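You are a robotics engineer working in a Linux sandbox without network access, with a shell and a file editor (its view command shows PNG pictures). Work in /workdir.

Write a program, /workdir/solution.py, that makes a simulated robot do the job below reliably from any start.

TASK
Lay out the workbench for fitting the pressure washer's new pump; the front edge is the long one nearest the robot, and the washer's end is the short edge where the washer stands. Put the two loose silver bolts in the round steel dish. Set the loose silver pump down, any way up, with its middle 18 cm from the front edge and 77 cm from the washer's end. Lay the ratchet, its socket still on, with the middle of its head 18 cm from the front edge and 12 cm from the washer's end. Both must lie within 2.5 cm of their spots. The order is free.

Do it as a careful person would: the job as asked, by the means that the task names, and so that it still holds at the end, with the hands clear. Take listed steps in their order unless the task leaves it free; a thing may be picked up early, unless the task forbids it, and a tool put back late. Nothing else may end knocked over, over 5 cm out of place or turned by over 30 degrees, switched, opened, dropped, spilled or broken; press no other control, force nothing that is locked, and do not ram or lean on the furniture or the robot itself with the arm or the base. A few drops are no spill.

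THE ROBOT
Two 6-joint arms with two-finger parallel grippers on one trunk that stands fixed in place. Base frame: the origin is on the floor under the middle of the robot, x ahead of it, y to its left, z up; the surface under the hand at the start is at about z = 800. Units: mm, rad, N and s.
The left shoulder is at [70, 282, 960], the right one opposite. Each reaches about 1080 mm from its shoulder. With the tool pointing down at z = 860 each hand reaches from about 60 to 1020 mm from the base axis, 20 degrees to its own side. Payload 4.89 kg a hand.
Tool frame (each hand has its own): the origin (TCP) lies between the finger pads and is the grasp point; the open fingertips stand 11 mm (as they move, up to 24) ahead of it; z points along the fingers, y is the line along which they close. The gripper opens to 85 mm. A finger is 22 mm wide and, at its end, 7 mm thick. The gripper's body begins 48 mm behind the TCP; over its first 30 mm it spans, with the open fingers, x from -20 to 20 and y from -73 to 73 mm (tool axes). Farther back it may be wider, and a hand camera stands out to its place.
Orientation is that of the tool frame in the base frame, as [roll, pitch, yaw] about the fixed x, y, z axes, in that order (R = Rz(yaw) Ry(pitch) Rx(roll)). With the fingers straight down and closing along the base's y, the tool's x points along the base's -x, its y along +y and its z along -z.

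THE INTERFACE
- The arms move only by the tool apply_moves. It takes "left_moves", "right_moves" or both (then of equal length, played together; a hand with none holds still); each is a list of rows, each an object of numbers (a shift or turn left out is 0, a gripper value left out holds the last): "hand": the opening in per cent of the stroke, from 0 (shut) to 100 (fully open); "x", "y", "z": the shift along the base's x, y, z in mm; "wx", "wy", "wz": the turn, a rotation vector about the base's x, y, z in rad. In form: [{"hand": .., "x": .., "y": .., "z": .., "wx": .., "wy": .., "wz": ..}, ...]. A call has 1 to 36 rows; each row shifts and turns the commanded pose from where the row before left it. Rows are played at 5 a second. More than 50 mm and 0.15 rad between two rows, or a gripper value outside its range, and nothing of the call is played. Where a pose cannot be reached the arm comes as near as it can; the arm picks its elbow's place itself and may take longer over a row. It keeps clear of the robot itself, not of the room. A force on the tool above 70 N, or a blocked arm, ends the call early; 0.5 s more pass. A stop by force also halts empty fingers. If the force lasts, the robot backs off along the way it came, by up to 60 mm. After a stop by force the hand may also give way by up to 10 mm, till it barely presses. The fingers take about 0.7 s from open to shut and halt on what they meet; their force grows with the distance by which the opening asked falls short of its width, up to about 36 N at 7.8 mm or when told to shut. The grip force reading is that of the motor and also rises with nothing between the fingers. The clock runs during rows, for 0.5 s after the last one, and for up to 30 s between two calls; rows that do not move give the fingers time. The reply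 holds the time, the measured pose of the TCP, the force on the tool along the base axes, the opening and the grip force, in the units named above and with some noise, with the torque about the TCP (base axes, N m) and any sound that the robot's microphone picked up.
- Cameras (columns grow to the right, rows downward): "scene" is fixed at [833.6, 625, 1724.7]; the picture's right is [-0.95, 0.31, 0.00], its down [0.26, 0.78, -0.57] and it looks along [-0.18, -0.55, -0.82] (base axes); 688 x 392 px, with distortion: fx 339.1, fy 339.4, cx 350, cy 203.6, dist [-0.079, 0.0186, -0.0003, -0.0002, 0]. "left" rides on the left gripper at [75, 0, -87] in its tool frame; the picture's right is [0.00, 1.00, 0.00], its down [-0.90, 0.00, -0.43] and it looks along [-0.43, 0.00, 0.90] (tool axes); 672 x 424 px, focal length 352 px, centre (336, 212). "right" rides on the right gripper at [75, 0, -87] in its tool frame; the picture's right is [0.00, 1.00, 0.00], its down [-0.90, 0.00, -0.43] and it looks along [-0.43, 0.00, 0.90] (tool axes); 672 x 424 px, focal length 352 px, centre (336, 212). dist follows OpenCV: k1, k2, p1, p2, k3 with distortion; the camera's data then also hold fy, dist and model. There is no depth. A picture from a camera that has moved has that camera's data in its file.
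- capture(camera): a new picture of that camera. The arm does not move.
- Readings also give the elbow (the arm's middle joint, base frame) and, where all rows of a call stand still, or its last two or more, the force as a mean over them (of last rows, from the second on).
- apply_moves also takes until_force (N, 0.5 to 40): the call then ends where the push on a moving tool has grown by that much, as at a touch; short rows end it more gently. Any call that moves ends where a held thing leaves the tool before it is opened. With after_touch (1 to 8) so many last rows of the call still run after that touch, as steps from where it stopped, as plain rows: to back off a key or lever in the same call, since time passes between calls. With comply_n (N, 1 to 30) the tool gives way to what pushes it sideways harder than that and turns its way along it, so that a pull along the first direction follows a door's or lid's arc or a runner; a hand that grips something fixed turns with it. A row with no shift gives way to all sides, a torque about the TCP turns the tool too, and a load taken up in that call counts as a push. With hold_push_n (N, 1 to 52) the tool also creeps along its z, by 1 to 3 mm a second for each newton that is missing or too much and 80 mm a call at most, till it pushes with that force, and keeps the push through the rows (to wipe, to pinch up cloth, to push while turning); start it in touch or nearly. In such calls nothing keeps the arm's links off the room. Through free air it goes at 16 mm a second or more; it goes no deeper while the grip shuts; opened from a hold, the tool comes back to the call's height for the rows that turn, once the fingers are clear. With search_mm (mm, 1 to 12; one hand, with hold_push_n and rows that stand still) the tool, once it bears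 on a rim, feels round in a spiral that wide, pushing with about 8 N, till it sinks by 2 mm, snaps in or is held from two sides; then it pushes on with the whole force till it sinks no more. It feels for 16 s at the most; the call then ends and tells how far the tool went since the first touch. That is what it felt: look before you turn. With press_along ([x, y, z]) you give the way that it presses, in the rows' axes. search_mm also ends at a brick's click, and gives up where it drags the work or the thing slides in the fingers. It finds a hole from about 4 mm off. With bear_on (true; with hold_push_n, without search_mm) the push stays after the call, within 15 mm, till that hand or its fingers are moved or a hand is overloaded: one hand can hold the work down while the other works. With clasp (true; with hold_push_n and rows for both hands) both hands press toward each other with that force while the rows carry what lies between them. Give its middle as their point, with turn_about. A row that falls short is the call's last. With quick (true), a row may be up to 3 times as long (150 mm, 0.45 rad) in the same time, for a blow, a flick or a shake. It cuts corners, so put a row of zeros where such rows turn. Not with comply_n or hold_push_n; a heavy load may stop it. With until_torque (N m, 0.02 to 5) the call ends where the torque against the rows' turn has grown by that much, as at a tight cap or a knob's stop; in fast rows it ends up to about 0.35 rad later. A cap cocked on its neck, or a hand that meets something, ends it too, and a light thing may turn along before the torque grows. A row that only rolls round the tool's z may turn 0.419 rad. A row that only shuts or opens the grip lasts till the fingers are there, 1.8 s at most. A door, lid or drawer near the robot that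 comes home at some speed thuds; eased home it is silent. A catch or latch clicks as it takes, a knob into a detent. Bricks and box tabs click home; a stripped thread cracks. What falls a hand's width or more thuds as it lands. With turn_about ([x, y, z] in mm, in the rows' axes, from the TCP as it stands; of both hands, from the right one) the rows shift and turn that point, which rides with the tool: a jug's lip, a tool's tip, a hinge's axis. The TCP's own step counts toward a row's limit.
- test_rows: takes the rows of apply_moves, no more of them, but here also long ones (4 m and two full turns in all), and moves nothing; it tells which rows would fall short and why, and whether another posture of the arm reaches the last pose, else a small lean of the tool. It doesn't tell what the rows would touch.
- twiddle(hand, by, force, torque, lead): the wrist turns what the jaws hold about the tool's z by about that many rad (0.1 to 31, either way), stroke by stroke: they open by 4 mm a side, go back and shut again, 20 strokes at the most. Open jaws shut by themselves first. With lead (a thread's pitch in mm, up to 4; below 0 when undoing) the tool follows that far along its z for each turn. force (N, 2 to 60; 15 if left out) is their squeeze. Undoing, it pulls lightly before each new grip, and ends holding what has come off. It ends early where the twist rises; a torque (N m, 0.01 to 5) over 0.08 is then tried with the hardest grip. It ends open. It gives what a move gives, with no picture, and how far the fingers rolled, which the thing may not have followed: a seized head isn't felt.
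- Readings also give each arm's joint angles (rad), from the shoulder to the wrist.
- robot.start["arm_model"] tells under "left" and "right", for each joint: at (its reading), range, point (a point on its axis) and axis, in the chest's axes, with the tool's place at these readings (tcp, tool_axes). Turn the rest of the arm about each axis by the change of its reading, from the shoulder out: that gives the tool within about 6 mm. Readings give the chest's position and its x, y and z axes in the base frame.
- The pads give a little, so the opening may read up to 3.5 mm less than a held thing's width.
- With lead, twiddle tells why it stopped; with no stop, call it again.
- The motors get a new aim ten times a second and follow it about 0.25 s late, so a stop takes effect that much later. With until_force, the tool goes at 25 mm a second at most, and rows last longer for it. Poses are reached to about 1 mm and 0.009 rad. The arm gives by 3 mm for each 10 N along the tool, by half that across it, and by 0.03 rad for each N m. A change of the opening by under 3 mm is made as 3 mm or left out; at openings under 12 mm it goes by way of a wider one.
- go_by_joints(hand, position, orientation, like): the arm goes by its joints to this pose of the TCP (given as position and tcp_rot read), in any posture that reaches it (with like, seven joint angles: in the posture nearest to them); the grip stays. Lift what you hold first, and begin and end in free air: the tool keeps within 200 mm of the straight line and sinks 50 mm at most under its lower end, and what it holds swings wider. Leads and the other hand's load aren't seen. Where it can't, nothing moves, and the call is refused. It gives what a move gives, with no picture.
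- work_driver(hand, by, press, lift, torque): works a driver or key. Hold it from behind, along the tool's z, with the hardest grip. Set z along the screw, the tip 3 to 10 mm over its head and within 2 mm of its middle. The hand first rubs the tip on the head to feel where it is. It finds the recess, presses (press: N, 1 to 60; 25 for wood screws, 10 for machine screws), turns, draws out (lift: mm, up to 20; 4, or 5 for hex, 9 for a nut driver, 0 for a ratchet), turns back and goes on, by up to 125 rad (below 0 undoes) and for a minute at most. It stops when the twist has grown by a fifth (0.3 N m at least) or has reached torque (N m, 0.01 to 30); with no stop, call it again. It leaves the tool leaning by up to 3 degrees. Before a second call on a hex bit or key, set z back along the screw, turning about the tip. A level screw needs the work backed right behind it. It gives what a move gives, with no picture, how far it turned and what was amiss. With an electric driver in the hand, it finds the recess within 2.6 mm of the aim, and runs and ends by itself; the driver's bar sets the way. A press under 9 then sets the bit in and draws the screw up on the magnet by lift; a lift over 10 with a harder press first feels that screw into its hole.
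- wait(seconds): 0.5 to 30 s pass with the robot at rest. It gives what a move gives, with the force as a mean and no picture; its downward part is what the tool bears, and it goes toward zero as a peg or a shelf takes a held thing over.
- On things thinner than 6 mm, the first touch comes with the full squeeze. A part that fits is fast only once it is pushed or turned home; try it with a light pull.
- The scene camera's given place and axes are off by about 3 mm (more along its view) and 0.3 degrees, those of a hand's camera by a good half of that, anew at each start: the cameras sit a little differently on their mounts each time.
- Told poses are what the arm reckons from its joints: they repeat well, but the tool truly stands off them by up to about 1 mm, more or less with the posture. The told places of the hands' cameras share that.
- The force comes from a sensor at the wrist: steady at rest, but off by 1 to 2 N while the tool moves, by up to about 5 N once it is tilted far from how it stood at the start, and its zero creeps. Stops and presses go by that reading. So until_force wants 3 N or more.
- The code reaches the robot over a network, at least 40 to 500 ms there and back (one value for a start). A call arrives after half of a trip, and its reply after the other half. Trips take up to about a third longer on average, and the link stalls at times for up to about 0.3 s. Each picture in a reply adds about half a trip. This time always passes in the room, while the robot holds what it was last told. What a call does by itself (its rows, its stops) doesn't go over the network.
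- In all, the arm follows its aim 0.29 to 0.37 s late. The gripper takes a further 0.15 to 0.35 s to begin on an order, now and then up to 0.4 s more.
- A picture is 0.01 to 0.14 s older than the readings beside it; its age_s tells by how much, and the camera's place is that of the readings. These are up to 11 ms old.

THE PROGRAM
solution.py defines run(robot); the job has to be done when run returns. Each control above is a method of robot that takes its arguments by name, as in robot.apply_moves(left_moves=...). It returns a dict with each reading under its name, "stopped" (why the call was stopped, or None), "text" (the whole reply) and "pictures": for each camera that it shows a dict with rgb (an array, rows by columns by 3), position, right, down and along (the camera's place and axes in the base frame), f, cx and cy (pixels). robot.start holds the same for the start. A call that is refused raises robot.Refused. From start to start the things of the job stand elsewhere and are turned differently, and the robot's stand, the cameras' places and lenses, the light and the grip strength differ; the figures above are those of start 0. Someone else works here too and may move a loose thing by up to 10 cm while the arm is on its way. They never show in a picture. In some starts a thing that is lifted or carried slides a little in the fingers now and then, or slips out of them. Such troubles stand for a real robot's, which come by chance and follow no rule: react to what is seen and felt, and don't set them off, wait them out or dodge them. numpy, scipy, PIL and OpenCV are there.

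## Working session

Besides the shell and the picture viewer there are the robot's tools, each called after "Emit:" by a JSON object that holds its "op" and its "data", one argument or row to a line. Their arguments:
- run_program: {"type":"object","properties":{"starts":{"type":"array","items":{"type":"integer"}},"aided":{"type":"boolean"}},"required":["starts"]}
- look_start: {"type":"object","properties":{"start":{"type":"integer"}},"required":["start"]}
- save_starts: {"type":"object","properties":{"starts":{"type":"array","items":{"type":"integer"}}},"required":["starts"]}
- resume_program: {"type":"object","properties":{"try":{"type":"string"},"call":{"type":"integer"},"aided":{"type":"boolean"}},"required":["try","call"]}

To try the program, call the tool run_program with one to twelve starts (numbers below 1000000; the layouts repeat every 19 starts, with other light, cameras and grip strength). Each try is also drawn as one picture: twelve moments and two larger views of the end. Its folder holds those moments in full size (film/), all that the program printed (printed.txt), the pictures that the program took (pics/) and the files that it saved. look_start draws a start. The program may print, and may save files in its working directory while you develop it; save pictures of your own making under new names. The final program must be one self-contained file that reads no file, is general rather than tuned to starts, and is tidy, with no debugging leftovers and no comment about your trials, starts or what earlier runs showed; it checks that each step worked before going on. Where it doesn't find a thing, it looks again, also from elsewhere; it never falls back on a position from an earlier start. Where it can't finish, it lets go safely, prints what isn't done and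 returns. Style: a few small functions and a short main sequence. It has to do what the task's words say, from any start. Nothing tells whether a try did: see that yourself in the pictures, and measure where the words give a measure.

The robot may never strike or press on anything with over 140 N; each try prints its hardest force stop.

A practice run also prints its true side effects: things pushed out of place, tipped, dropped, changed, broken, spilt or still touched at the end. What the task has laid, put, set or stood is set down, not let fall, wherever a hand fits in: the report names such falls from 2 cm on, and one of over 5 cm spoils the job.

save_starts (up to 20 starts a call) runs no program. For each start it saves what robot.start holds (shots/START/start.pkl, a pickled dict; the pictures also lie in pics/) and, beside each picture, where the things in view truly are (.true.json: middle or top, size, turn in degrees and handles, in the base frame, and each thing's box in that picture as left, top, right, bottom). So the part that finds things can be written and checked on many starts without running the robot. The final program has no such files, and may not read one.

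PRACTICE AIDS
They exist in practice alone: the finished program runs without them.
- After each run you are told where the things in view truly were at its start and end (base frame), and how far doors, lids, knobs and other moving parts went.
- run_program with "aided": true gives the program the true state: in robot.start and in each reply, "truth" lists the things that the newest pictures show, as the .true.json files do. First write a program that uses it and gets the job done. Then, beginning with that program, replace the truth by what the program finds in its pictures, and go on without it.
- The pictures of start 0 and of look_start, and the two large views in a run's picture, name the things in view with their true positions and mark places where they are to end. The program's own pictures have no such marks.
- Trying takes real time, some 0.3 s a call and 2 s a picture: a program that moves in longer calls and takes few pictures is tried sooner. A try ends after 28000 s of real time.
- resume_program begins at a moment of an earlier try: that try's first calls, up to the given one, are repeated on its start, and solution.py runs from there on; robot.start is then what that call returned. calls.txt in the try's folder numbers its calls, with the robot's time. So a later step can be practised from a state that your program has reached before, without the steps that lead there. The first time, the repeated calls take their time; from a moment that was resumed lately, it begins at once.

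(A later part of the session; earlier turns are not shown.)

View /workdir/dev/hand0.png

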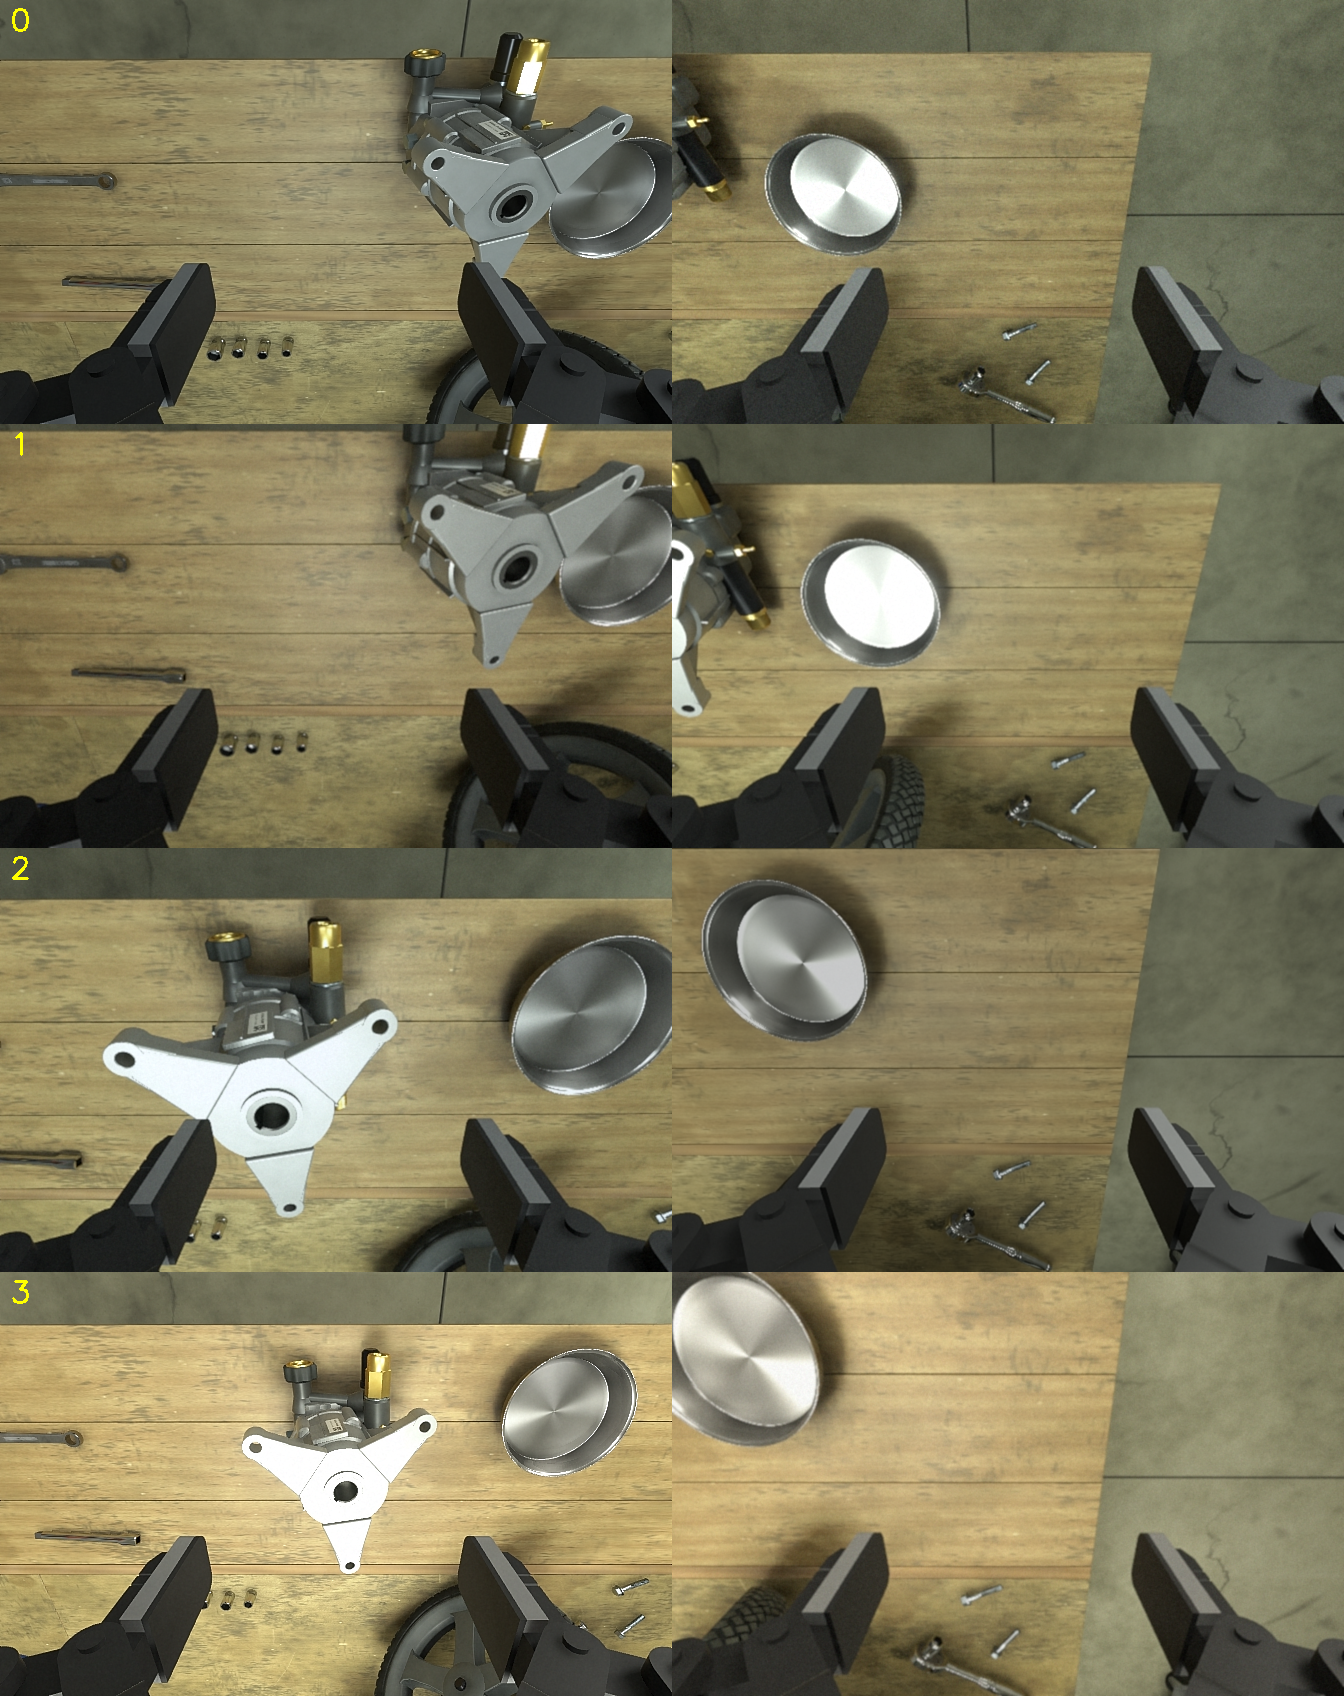

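View /workdir/dev/hand8.png

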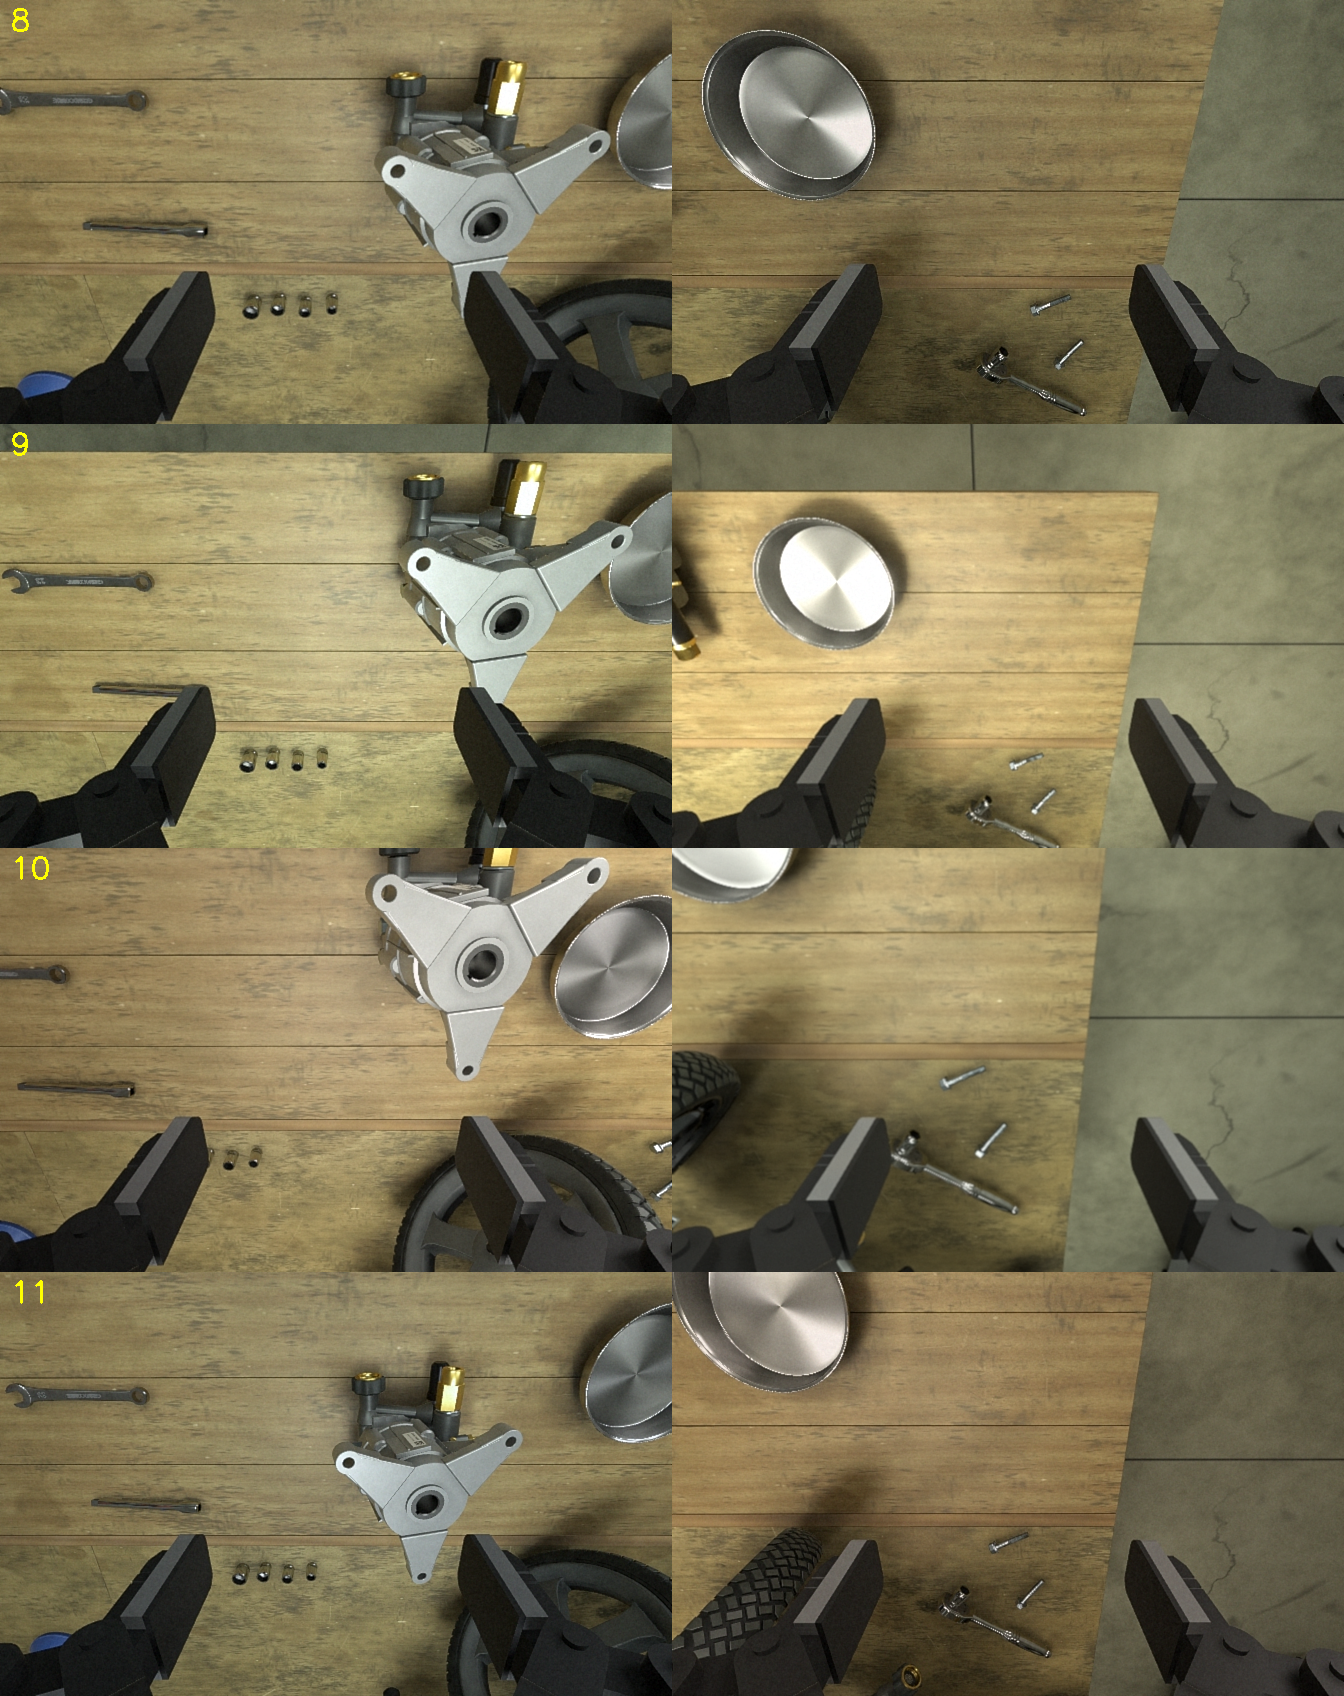

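```bash
cd /workdir; cat > dev/util.py <<'E'
import pickle, json, numpy as np, cv2
def load(i):
    s=pickle.load(open(f'/workdir/shots/{i}/start.pkl','rb'))
    t=json.load(open(f'/workdir/shots/{i}/pics/000_scene.true.json'))['things']
    return s,t
def corner(t):
    b=[o for o in t if o['name']=='workbench'][0]['top']
    return np.array([round((b[0]-412)/10)*10,round((b[1]+744)/10)*10,0.])
def Rm(p): return np.array([p['right'],p['down'],p['along']],float)
def proj(p,X):
    X=np.atleast_2d(np.asarray(X,float))
    c=(X-np.asarray(p['position']))@Rm(p).T
    x,y=c[:,0]/c[:,2],c[:,1]/c[:,2]
    if 'dist' in p:
        k1,k2,p1,p2,k3=p['dist']; r=x*x+y*y; d=1+k1*r+k2*r*r+k3*r**3
        x,y=x*d+2*p1*x*y+p2*(r+2*x*x),y*d+p1*(r+2*y*y)+2*p2*x*y
    uv=np.c_[p['f']*x+p['cx'],p.get('fy',p['f'])*y+p['cy']]
    uv[c[:,2]<=1]=np.nan
    return uv
def ray(p,uv):
    uv=np.atleast_2d(np.asarray(uv,float))
    K=np.array([[p['f'],0,p['cx']],[0,p.get('fy',p['f']),p['cy']],[0,0,1]])
    n=cv2.undistortPoints(uv[:,None],K,np.asarray(p.get('dist',np.zeros(5)),float))[:,0]
    d=np.c_[n,np.ones(len(n))]@Rm(p)
    return d/np.linalg.norm(d,axis=1)[:,None]
def onz(p,uv,z):
    d=ray(p,uv); o=np.asarray(p['position'])
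    return o+d*((z-o[2])/d[:,2])[:,None]
def tri(obs):
    A=np.zeros((3,3));b=np.zeros(3)
    for o,d in obs:
        M=np.eye(3)-np.outer(d,d);A+=M;b+=M@o
    X=np.linalg.solve(A,b)
    return X,[round(float(np.linalg.norm(np.cross(X-o,d))),1) for o,d in obs]
E
cat > dev/a.py <<'E'
from util import *
s,t=load(0); p=s['pictures']['left']
print(onz(p,[[479,54],[424,420],[100,53]],800), corner(t))
s,t=load(9); p=s['pictures']['left']
print(onz(p,[[1158-672,493-424],[100,491-424]],800), corner(t))
ims=[]
for i in (7,14,3,11):
    s,t=load(i); im=s['pictures']['scene']['rgb'][:,:400]
    im=(255*(im/255.)**(0.5 if i==11 else 0.7)).astype(np.uint8)
    im=cv2.resize(im,None,fx=2,fy=2,interpolation=cv2.INTER_CUBIC)
    ims.append(im)
cv2.imwrite('/workdir/dev/v.png',np.vstack([np.hstack(ims[:2]),np.hstack(ims[2:])])[:,:,::-1])
E
cd dev; python3 a.py
```

```text
[[ 466.0504822   470.69691903  800.        ]
 [1060.02596286  475.98453067  800.        ]
 [ 464.6110007    71.98162118  800.        ]] [470. 470.   0.]
[[470.04669274 369.23700882 800.        ]
 [467.64277679 -49.91048604 800.        ]] [470. 370.   0.]
```

View /workdir/dev/v.png

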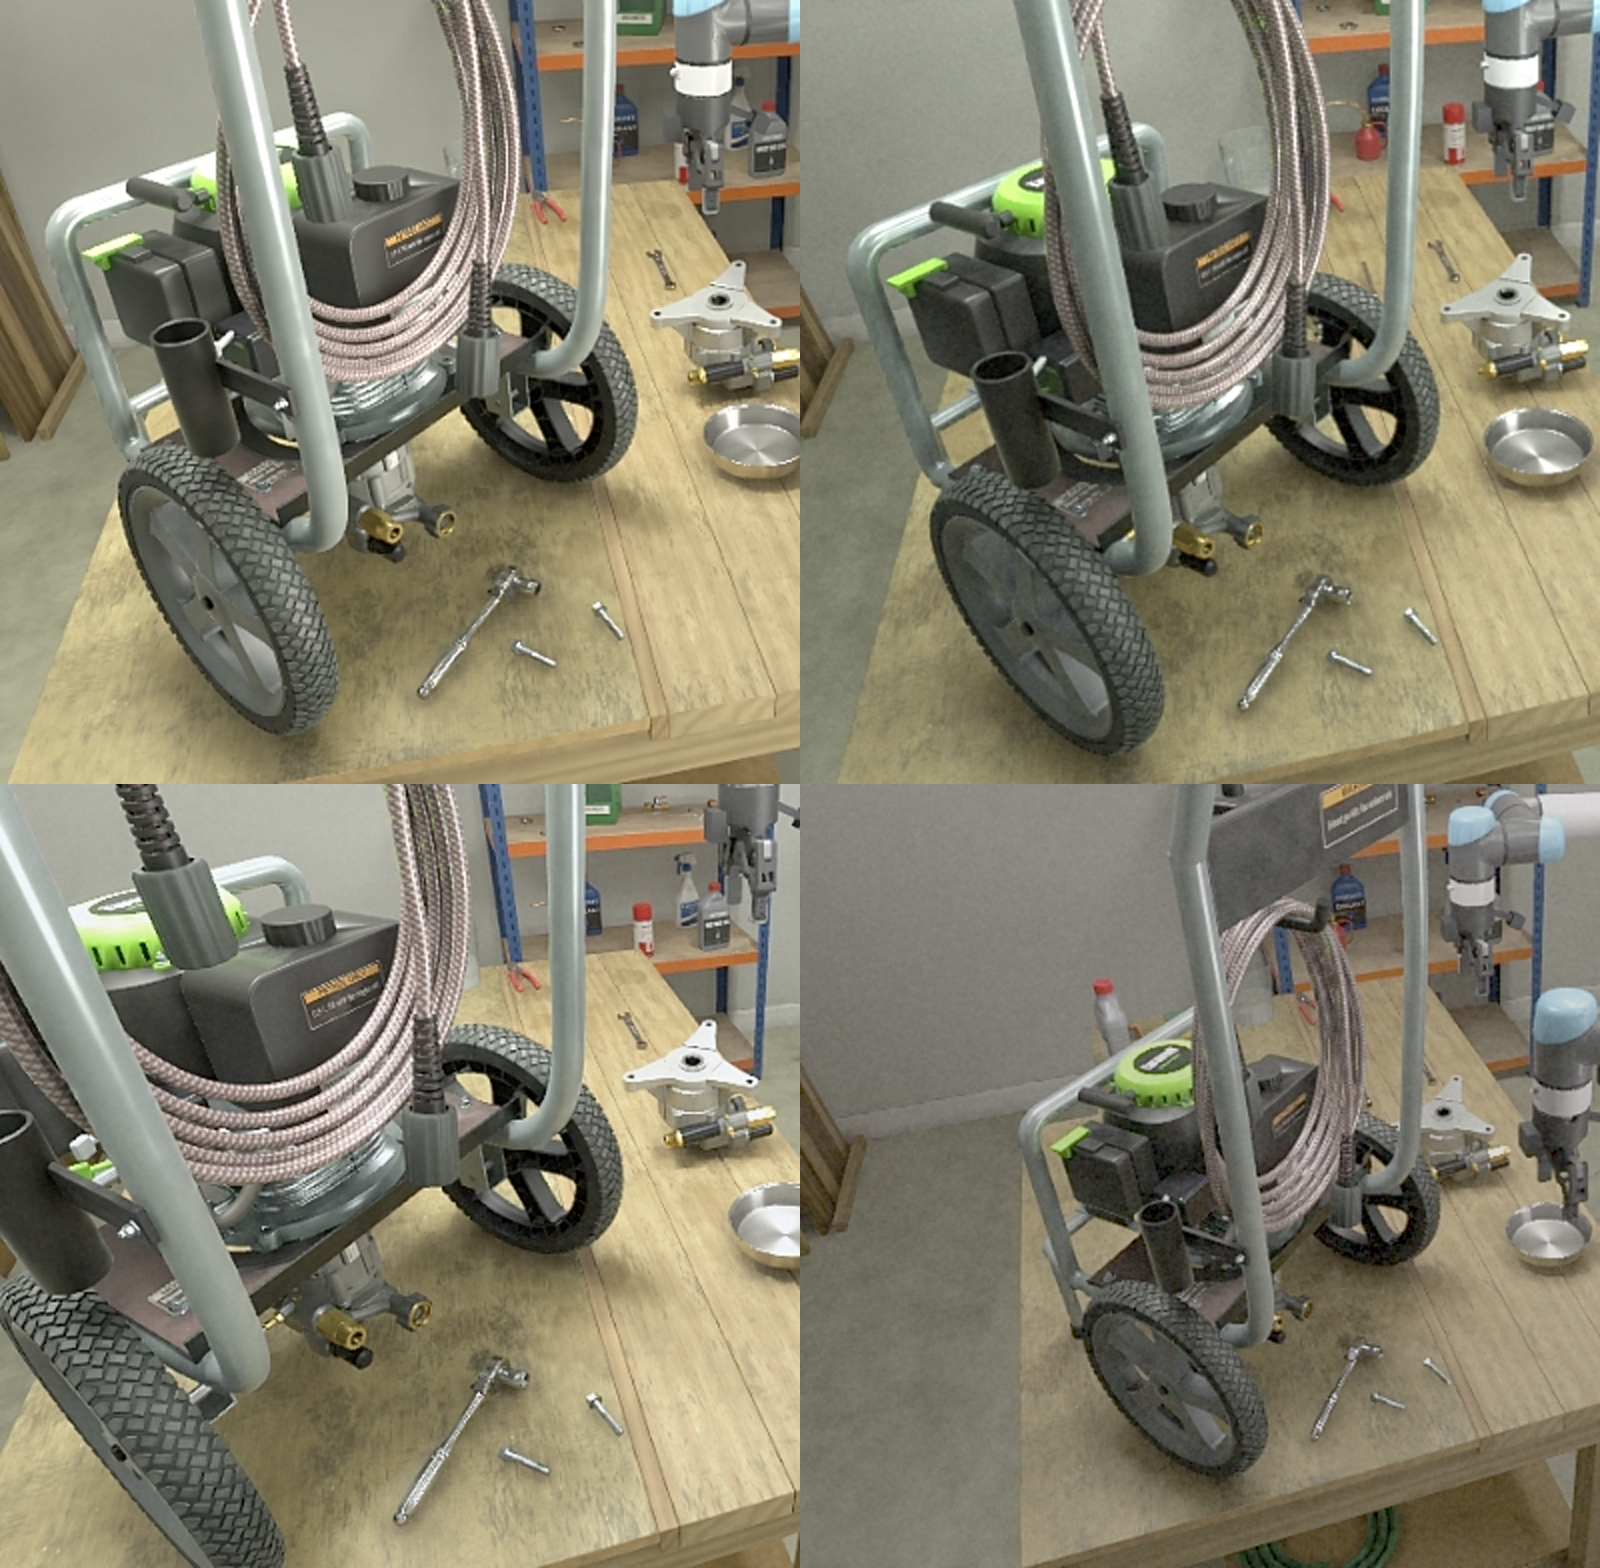

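```bash
cd /workdir/dev; cat > b.py <<'E'
from util import *
S={i:load(i) for i in range(19)}
off={7:(0,0),14:(800,0),3:(0,784),11:(800,784)}
def T(name,pts):
    obs=[]
    for i,uv in pts.items():
        s,t=S[i];p=s['pictures']['scene']
        uv=(np.array(uv,float)-off[i]-0.5)/2
        obs.append((np.array(p['position'])-corner(t)+[470,470,0],ray(p,uv)[0]))
    X,e=tri(obs); print(name,X.round(),e)
T('rbend',{7:(578,350),14:(1378,362),3:(555,1118),11:(1400,1185)})
T('lbend',{7:(325,530),14:(1148,550),3:(240,1365),11:(1258,1332)})
T('inlet',{7:(444,524),14:(1250,536),3:(419,1313),11:(1305,1308)})
T('outlet',{7:(394,533),14:(1207,549),3:(355,1335),11:(1280,1325)})
T('coupler',{7:(480,392),14:(1295,414),3:(433,1178),11:(1347,1220)})
T('coilbot',{7:(375,378),14:(1195,402),3:(270,1178),11:(1275,1228)})
T('rat end',{7:(424,692),14:(1243,706),3:(400,1520),11:(1314,1437)})
T('rat head',{7:(507,575),14:(1321,585),3:(495,1366),11:(1355,1348)})
T('b1 head',{7:(599,607),14:(1410,613),3:(592,1398),11:(1427,1361)})
T('b1 tip',{7:(620,636),14:(1433,641),3:(619,1430),11:(1448,1382)})
T('b2 head',{7:(519,648),14:(1334,656),3:(506,1453),11:(1375,1397)})
T('b2 tip',{7:(553,664),14:(1369,672),3:(547,1470),11:(1400,1408)})
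E
python3 b.py
cat > washer.py <<'E'
import numpy as np
# washer model, in start-0 coordinates (bench corner at 470,470). capsules (a,b,r)
u=np.array([.7071,.7071,0]); v=np.array([-.7071,.7071,0]); z=np.array([0,0,1.])
W=np.array([885,36,0.])+u*263   # axle middle
def P(a,b,c): return W+u*a+v*b+z*c
def model():
    C=[]
    for s in(-1,1):
        ring=[P(s*263,135*np.cos(t),953+135*np.sin(t)) for t in np.linspace(0,2*np.pi,17)]
        C+=[('wheel',a,b,24) for a,b in zip(ring,ring[1:])]
        tube=[P(s*195,60,1000),P(s*195,135,1010),P(s*195,160,1060),P(s*195,290,1640),P(s*195,400,1800)]
        C+=[('tube',a,b,17) for a,b in zip(tube,tube[1:])]
    C.append(('coupler',np.array([943,296,1120.]),np.array([935,290,1240.]),22))
    for d in (110,135,160,185):
        ring=[P(0+150*np.cos(t),d+(30*np.sin(t)),1360+185*np.sin(t)) for t in np.linspace(0,2*np.pi,17)]
        C+=[('hose',a,b,12) for a,b in zip(ring,ring[1:])]
    C.append(('plate',P(-200,60,1005),P(200,60,1005),20))
    C.append(('oldpump',P(-50,40,875),P(40,40,875),35))
    return C
E
cat > c.py <<'E'
from util import *
from washer import *
ims=[]
for i in (7,11,8,17,5,18):
    s,t=load(i);p=s['pictures']['scene'];im=(255*(p['rgb']/255.)**.6).astype(np.uint8)
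    o=corner(t)-[470,470,0]
    for n,a,b,r in model():
        q=proj(p,np.linspace(a,b,8)+o)
        q=q[np.isfinite(q).all(1)&(abs(q)<2000).all(1)]
        if len(q)>1: cv2.polylines(im,[q.round().astype(np.int32)],False,(255,0,0),1)
    ims.append(im)
cv2.imwrite('v.png',np.vstack([np.hstack(ims[k:k+2]) for k in (0,2,4)])[:,:,::-1])
E
python3 c.py
```

```text
rbend [ 850.  221. 1092.] [9.8, 4.7, 4.7, 12.1]
lbend [1097.  410. 1053.] [3.7, 3.0, 1.9, 4.3]
inlet [1015.  187.  862.] [6.4, 3.1, 0.7, 3.6]
outlet [1060.  271.  926.] [5.7, 0.8, 3.1, 7.3]
coupler [ 950.  304. 1107.] [5.4, 3.6, 3.0, 2.5]
coilbot [1042.  359. 1167.] [10.0, 6.2, 6.2, 10.1]
rat end [1049.  392.  807.] [6.9, 1.4, 1.5, 5.4]
rat head [948. 234. 806.] [8.1, 2.5, 1.1, 11.0]
b1 head [853. 303. 802.] [6.7, 0.3, 1.6, 4.9]
b1 tip [835. 347. 795.] [5.6, 1.4, 0.6, 5.4]
b2 head [947. 344. 801.] [6.1, 1.1, 1.8, 5.1]
b2 tip [913. 361. 783.] [7.1, 0.9, 1.4, 6.6]
```

View /workdir/dev/v.png

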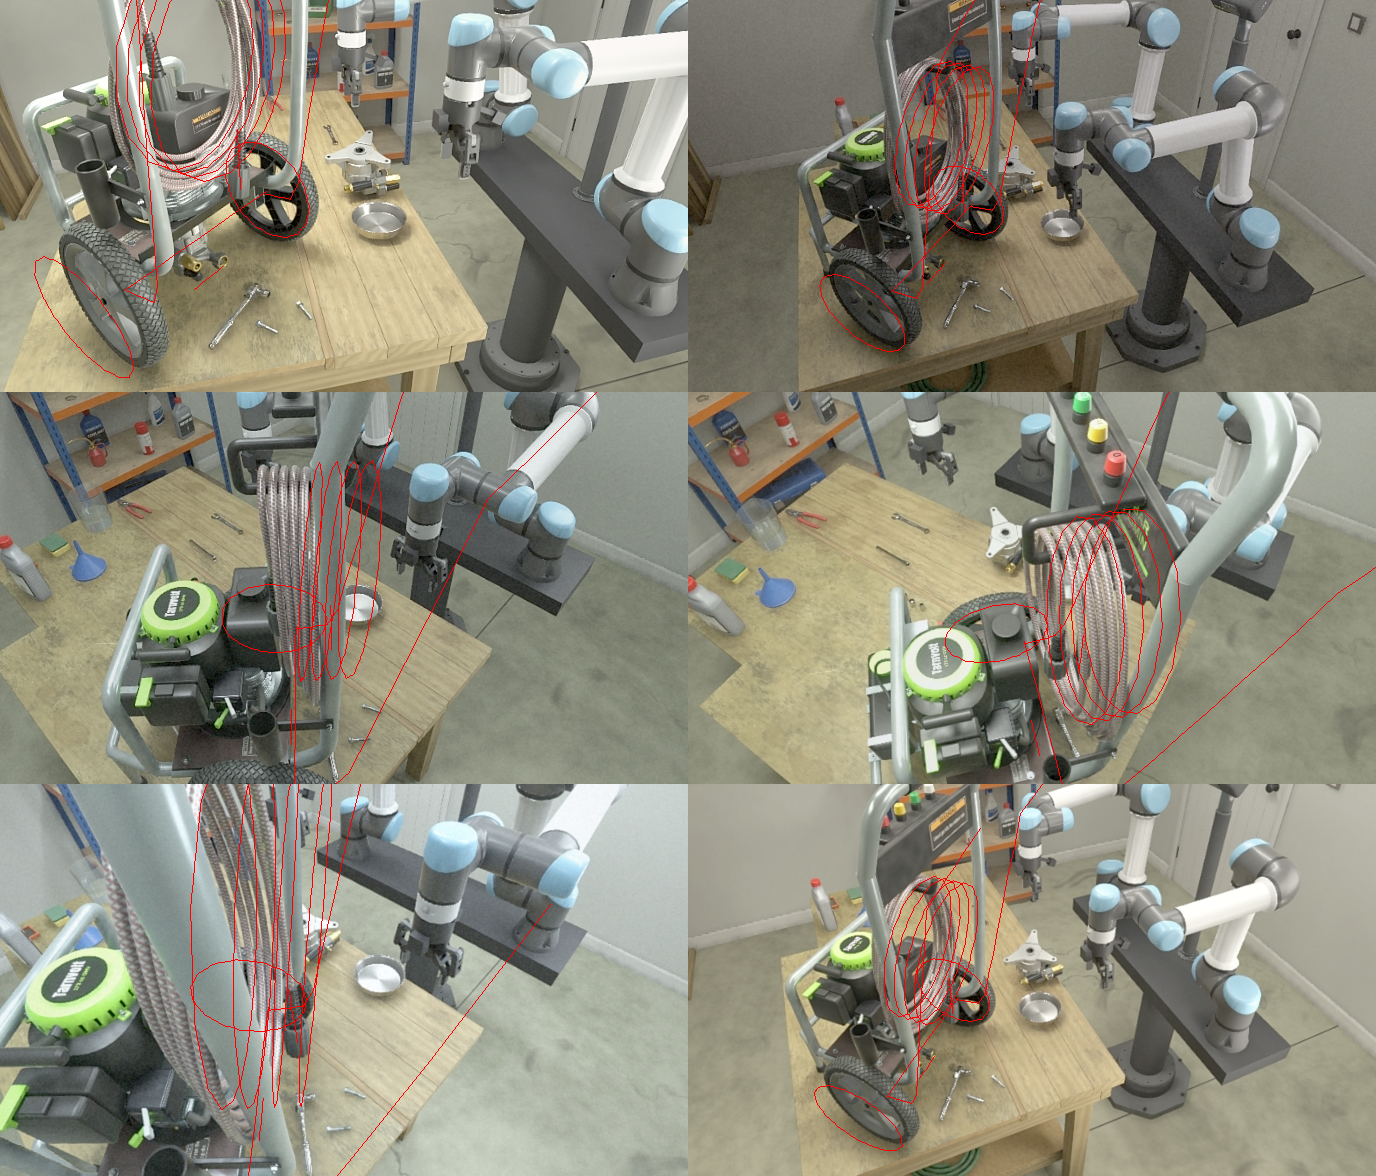

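```bash
cd /workdir/dev; cat > b.py <<'E'
from util import *
from scipy.optimize import least_squares
S={i:load(i) for i in range(19)}
def fit(name,pts):
    R=[]
    for i,l in pts.items():
        s,t=S[i];p=s['pictures']['scene']
        for d in ray(p,l): R.append((np.array(p['position'])-corner(t)+[470,470,0],d))
    def f(x):
        a=np.array([x[0],x[1],1100]);b=np.array([x[2],x[3],1600]);e=(b-a)/np.linalg.norm(b-a)
        return [np.dot(o-a,np.cross(e,d))/np.linalg.norm(np.cross(e,d)) for o,d in R]
    r=least_squares(f,[900,300,900,300],loss='soft_l1',f_scale=3);print(name,r.x.round(),np.round(r.fun))
fit('R',{7:[(300,10),(297,100),(295,160)],11:[(312,30),(306,150),(302,190)],17:[(372,88)],18:[(289,116),(292,190)],0:[(270,20),(285,120),(293,200)],6:[(385,20),(378,100)],10:[(283,20),(293,150),(298,205)]})
fit('L',{7:[(115,10),(140,150),(163,250)],11:[(195,40),(212,160),(228,255)],8:[(330,80),(332,200),(330,340)],17:[(497,178),(452,308)],18:[(182,100),(200,200),(217,290)],5:[(140,20),(215,200),(275,370)]})
E
python3 b.py; grep -ho '{"name": "[a-z ]*"' ../shots/*/pics/*.true.json | sort | uniq -c; grep -ho '{"name": "left washer wheel[^}]*}' ../shots/*/pics/*.true.json | head -3
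```

```text
R [812. 124. 782. 160.] [-4. -2.  0. -5.  0.  9. -1.  3. -6.  4. -2. -1.  1. -8.  7.  4. -0.]
L [1091.  430. 1073.  433.] [-8. -5. -9.  4.  5.  2.  1. -1.  2.  2. -9.  1.  8. 16. -4. -7. -1.]
     15 {"name": "extension bar"
      9 {"name": "fuel cap"
     15 {"name": "fuel tank"
     57 {"name": "hose coupler"
     57 {"name": "new pump drive sleeve"
     54 {"name": "new pump inlet nut"
     36 {"name": "new pump soap barb"
     57 {"name": "new pump"
     12 {"name": "old pump inlet nut"
      9 {"name": "pressure hose"
    114 {"name": "pump bolt"
     57 {"name": "ratchet"
     45 {"name": "right washer wheel"
    102 {"name": "socket"
      6 {"name": "spanner"
     57 {"name": "steel parts dish"
     57 {"name": "workbench"
```

```bash
cd /workdir; cat > dev/head.py <<'E'
import pickle, time
import numpy as np
from scipy.spatial.transform import Rotation as Rot
class Arm:
    def __init__(s, robot, side):
        s.robot, s.side, s.last = robot, side, robot.start
        s.n=0
    @property
    def p(s): return np.array(s.last[s.side+'_position'],float)
    @property
    def R(s): return Rot.from_euler('xyz', s.last[s.side+'_tcp_rot']).as_matrix()
    def rows(s, p, R=None, step=40., turn=.13):
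        d=np.asarray(p,float)-s.p
        w=np.zeros(3) if R is None else Rot.from_matrix(R@s.R.T).as_rotvec()
        n=max(1,int(np.ceil(max(np.linalg.norm(d)/step,np.linalg.norm(w)/turn))))
        return [dict(zip(('x','y','z','wx','wy','wz'),map(float,np.r_[d,w]/n))) for _ in range(n)]
    def play(s, rows, **kw):
        for k in range(0,len(rows),36):
            s.last=s.robot.apply_moves(**{s.side+'_moves':rows[k:k+36]},**kw)
            if s.last['stopped']: print('STOP',s.last['stopped']); break
        return s.last
    def go(s,p,R=None,step=40.,**kw):
        r=s.play(s.rows(p,R,step),**kw)
        print(s.side,'go',np.round(p),'err',np.round(s.p-p,1),list(r.get('pictures',{})),r['time_s'])
        return r
    def snap(s,name):
        r=s.robot.capture(camera=s.side)
        pickle.dump(r,open(name+'.pkl','wb'))
        return r
def frame(z,x):
    z=np.array(z,float);z/=np.linalg.norm(z);x=np.array(x,float);x-=z*(x@z);x/=np.linalg.norm(x)
    return np.c_[x,np.cross(z,x),z]
CAMP=np.array([75,0,-87.]); CAMZ=np.array([-.43,0,.903])
def view(target,R,dist):
    return np.asarray(target,float)-R@CAMZ*dist-R@CAMP
E
cat dev/head.py > solution.py; cat >> solution.py <<'E'
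def run(robot):
    L,Rr=Arm(robot,'left'),Arm(robot,'right')
    T={o['name']:o for o in robot.start['truth']} if isinstance(robot.start['truth'],list) else None
    print(type(robot.start['truth']))
    c=np.array([596,-222,869.])
    D=frame([0,0,-1],[-1,0,0])
    r=L.go([520,330,1100],D); print(r['text'])
    k=0
    def rz(a): return Rot.from_euler('z',a,degrees=True).as_matrix()
    def ry(a): return Rot.from_euler('y',a,degrees=True).as_matrix()
    for az,tilt,dist in [(0,-25,260),(0,0,260),(0,20,260),(0,45,280),(45,35,280),(90,35,280),(90,0,260),(0,0,300),(-45,0,260)]:
        R=rz(az)@ry(-tilt)@D
        p=view(c,R,dist)
        t=robot.test_rows(right_moves=Rr.rows(p,R)[:36]); print(az,tilt,t['text'][:600])
        Rr.go(p,R); r=Rr.snap(f'pump{k}'); k+=1
    print(r['text'])
E
```

```text
(no output)
```

Emit:
{"op": "run_program", "data": {
  "starts": [4],
  "aided": true
}}

```text
start 4: the program ran to its end; ended at 23 s after 28 calls; force stops 0; side effects: none; picture: runs/002_start4/film.png
truly, at the start (base frame, mm): pump bolt middle [845.0, 287.0, 806.0], turned -138.0 degrees; steel parts dish middle [577.0, 18.0, 821.0], turned -11.0 degrees; pump bolt middle [932.0, 317.0, 806.0], turned 30.0 degrees; new pump middle [596.0, -222.0, 869.0], turned -86.0 degrees; workbench top [882.0, -324.0, 800.0], turned -90.0 degrees; ratchet middle [990.0, 274.0, 813.0], turned -126.0 degrees; new pump drive sleeve middle [599.0, -213.0, 921.0], turned to 35.0 degrees (shut 0.0, open 360.0); new pump soap barb middle [564.0, -145.0, 855.0], slid to 0.0 (shut 0.0, open 0.0); new pump inlet nut middle [508.0, -260.0, 820.0], turned to 18.7 degrees (shut 0.0, open 360.0); hose coupler middle [943.0, 246.0, 1169.0], turned -135.0 degrees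; right washer wheel middle [885.0, -14.0, 953.0], turned to 0.0 degrees (shut 0.0, open 360.0)
truly, at the end (base frame, mm): pump bolt middle [845.0, 287.0, 806.0], turned -138.0 degrees; steel parts dish middle [577.0, 18.0, 821.0], turned -11.0 degrees; pump bolt middle [932.0, 317.0, 806.0], turned 30.0 degrees; new pump middle [596.0, -222.0, 869.0], turned -86.0 degrees; workbench top [882.0, -324.0, 800.0], turned -90.0 degrees; ratchet middle [990.0, 274.0, 813.0], turned -126.0 degrees; new pump drive sleeve middle [599.0, -213.0, 921.0], turned to 35.0 degrees (shut 0.0, open 360.0); new pump inlet nut middle [508.0, -260.0, 820.0], turned to 18.7 degrees (shut 0.0, open 360.0); right washer wheel middle [885.0, -14.0, 953.0], turned to 0.0 degrees (shut 0.0, open 360.0); socket middle [865.0, -320.0, 813.0], turned -115.0 degrees; socket middle [869.0, -356.0, 813.0], turned -95.0 degrees; socket middle [865.0, -392.0, 813.0], turned -75.0 degrees; socket middle [869.0, -428.0, 813.0], turned -55.0 degrees; hose coupler middle [943.0, 246.0, 1169.0], turned -135.0 degrees; extension bar middle [752.0, -550.0, 807.0], turned 2.0 degrees
truly, parts that move: new pump drive sleeve turns from 0 (shut) to 360 (open) degrees: 35 at the start, 35 to 35 on the way, 35 at the end; new pump soap barb slides from 0 (shut) to 0 (open) mm: 0 at the start, 0 to 0 on the way, 0 at the end; new pump inlet nut turns from 0 (shut) to 360 (open) degrees: 18.7 at the start, 18.7 to 18.7 on the way, 18.7 at the end; right washer wheel turns from 0 (shut) to 360 (open) degrees: 0 at the start, 0 to 0 on the way, 0 at the end
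<class 'list'>
left go [ 520  330 1100] err [-0.4 -0.3  0.3] [] 1.5
time_s: 1.5
left_position: [519.6, 329.7, 1100.3]
left_tcp_rot: [-3.138, 0.0, 3.14]
left_wrist_force: [0.4, -0.1, -0.3]
left_wrist_torque: [0.02, 0.05, 0.0]
left_grip_width: 85.2
left_finger_force: 0.1
left_joint angles: [-0.098, -0.098, 0.0, 1.773, 1.674, 1.567, -0.099]
left_elbow: [18.9, 408.9, 1383.0]
right_position: [503.8, -246.0, 1074.3]
right_tcp_rot: [3.14, 0.0, 3.141]
right_wrist_force: [-0.1, -0.3, -0.1]
right_wrist_torque: [0.03, -0.02, 0.01]
right_grip_width: 85.2
right_finger_force: 0.1
right_joint angles: [0.087, -0.068, 0.0, 1.813, 1.744, 1.569, 0.087]
right_elbow: [30.9, -416.0, 1383.9]
left joints allow a turn about the tool's z of: [2.967, -3.142]
chest position: [-0.2, 0.1, 959.8]
chest axes: [[1.0, 0.0001, 0.0], [-0.0001, 1.0, 0.0], [0.0, 0.0, 1.0]]
0 -25 every row is in reach
right go [ 625. -222. 1018.] err [-0.1  0.1  0.4] [] 4.0
0 0 every row is in reach
right go [ 559. -222. 1017.] err [ 0.3  0.2 -1.1] [] 6.6
0 20 every row is in reach
right go [ 511. -222.  995.] err [0.8 0.1 0.7] [] 8.2
0 45 every row is in reach
right go [ 447. -222.  954.] err [-0.7  0.3 -0.7] [] 10.1
45 35 every row is in reach
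right go [ 502. -316.  979.] err [ 1.  -0.1  0.3] [] 12.4
90 35 every row is in reach
right go [ 596. -354.  979.] err [-0.7  0.1  0.3] [] 14.7
90 0 every row is in reach
right go [ 596. -259. 1017.] err [-0.3 -0.6 -0.5] [] 17.5
0 0 every row is in reach
right go [ 542. -222. 1053.] err [-0.4  0.6 -0.2] [] 21.0
-45 0 every row is in reach
right go [ 570. -196. 1017.] err [ 1.1 -0.2 -0.1] [] 23.3
taken
```

```bash
cd /workdir; ls runs/002_start4 runs/002_start4/*/ | head -60; cat > dev/mos.py <<'E'
import sys,pickle,cv2,numpy as np
def pic(f):
    if f.endswith('.png'): return cv2.imread(f)[:,:,::-1]
    r=pickle.load(open(f,'rb')); r=r.get('pictures',{'a':r}); return list(r.values())[0]['rgb']
def mosaic(ims,cols,out='/workdir/dev/v.png',scale=1):
    ims=[cv2.resize(np.ascontiguousarray(i),None,fx=scale,fy=scale,interpolation=cv2.INTER_AREA if scale<1 else cv2.INTER_CUBIC) for i in ims]
    h=max(i.shape[0] for i in ims);w=max(i.shape[1] for i in ims)
    ims=[np.pad(i,((0,h-i.shape[0]),(0,w-i.shape[1]),(0,0))) for i in ims]
    while len(ims)%cols: ims.append(ims[0]*0)
    cv2.imwrite(out,np.vstack([np.hstack(ims[k:k+cols]) for k in range(0,len(ims),cols)])[:,:,::-1])
if __name__=='__main__':
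    mosaic([pic(f) for f in sys.argv[3:]],int(sys.argv[1]),scale=float(sys.argv[2]))
E
python3 dev/mos.py 3 1 $(find runs/002_start4 -name 'pump?.pkl' | sort)
```

```text
runs/002_start4:
calls.txt
film
film.png
pics
printed.txt
pump0.pkl
pump1.pkl
pump2.pkl
pump3.pkl
pump4.pkl
pump5.pkl
pump6.pkl
pump7.pkl
pump8.pkl
solution.py

runs/002_start4/film/:
00_0s.png
01_0s.png
02_7s.png
03_7s.png
04_12s.png
05_12s.png
06_17s.png
07_17s.png
08_23s.png
09_23s.png
10_23s.png
11_23s.png

runs/002_start4/pics/:
000_left.json
000_left.png
000_right.json
000_right.png
000_scene.json
000_scene.png
004_right.json
004_right.png
008_right.json
008_right.png
011_right.json
011_right.png
014_right.json
014_right.png
018_right.json
018_right.png
021_right.json
021_right.png
025_right.json
025_right.png
028_right.json
028_right.png
032_right.json
032_right.png
```

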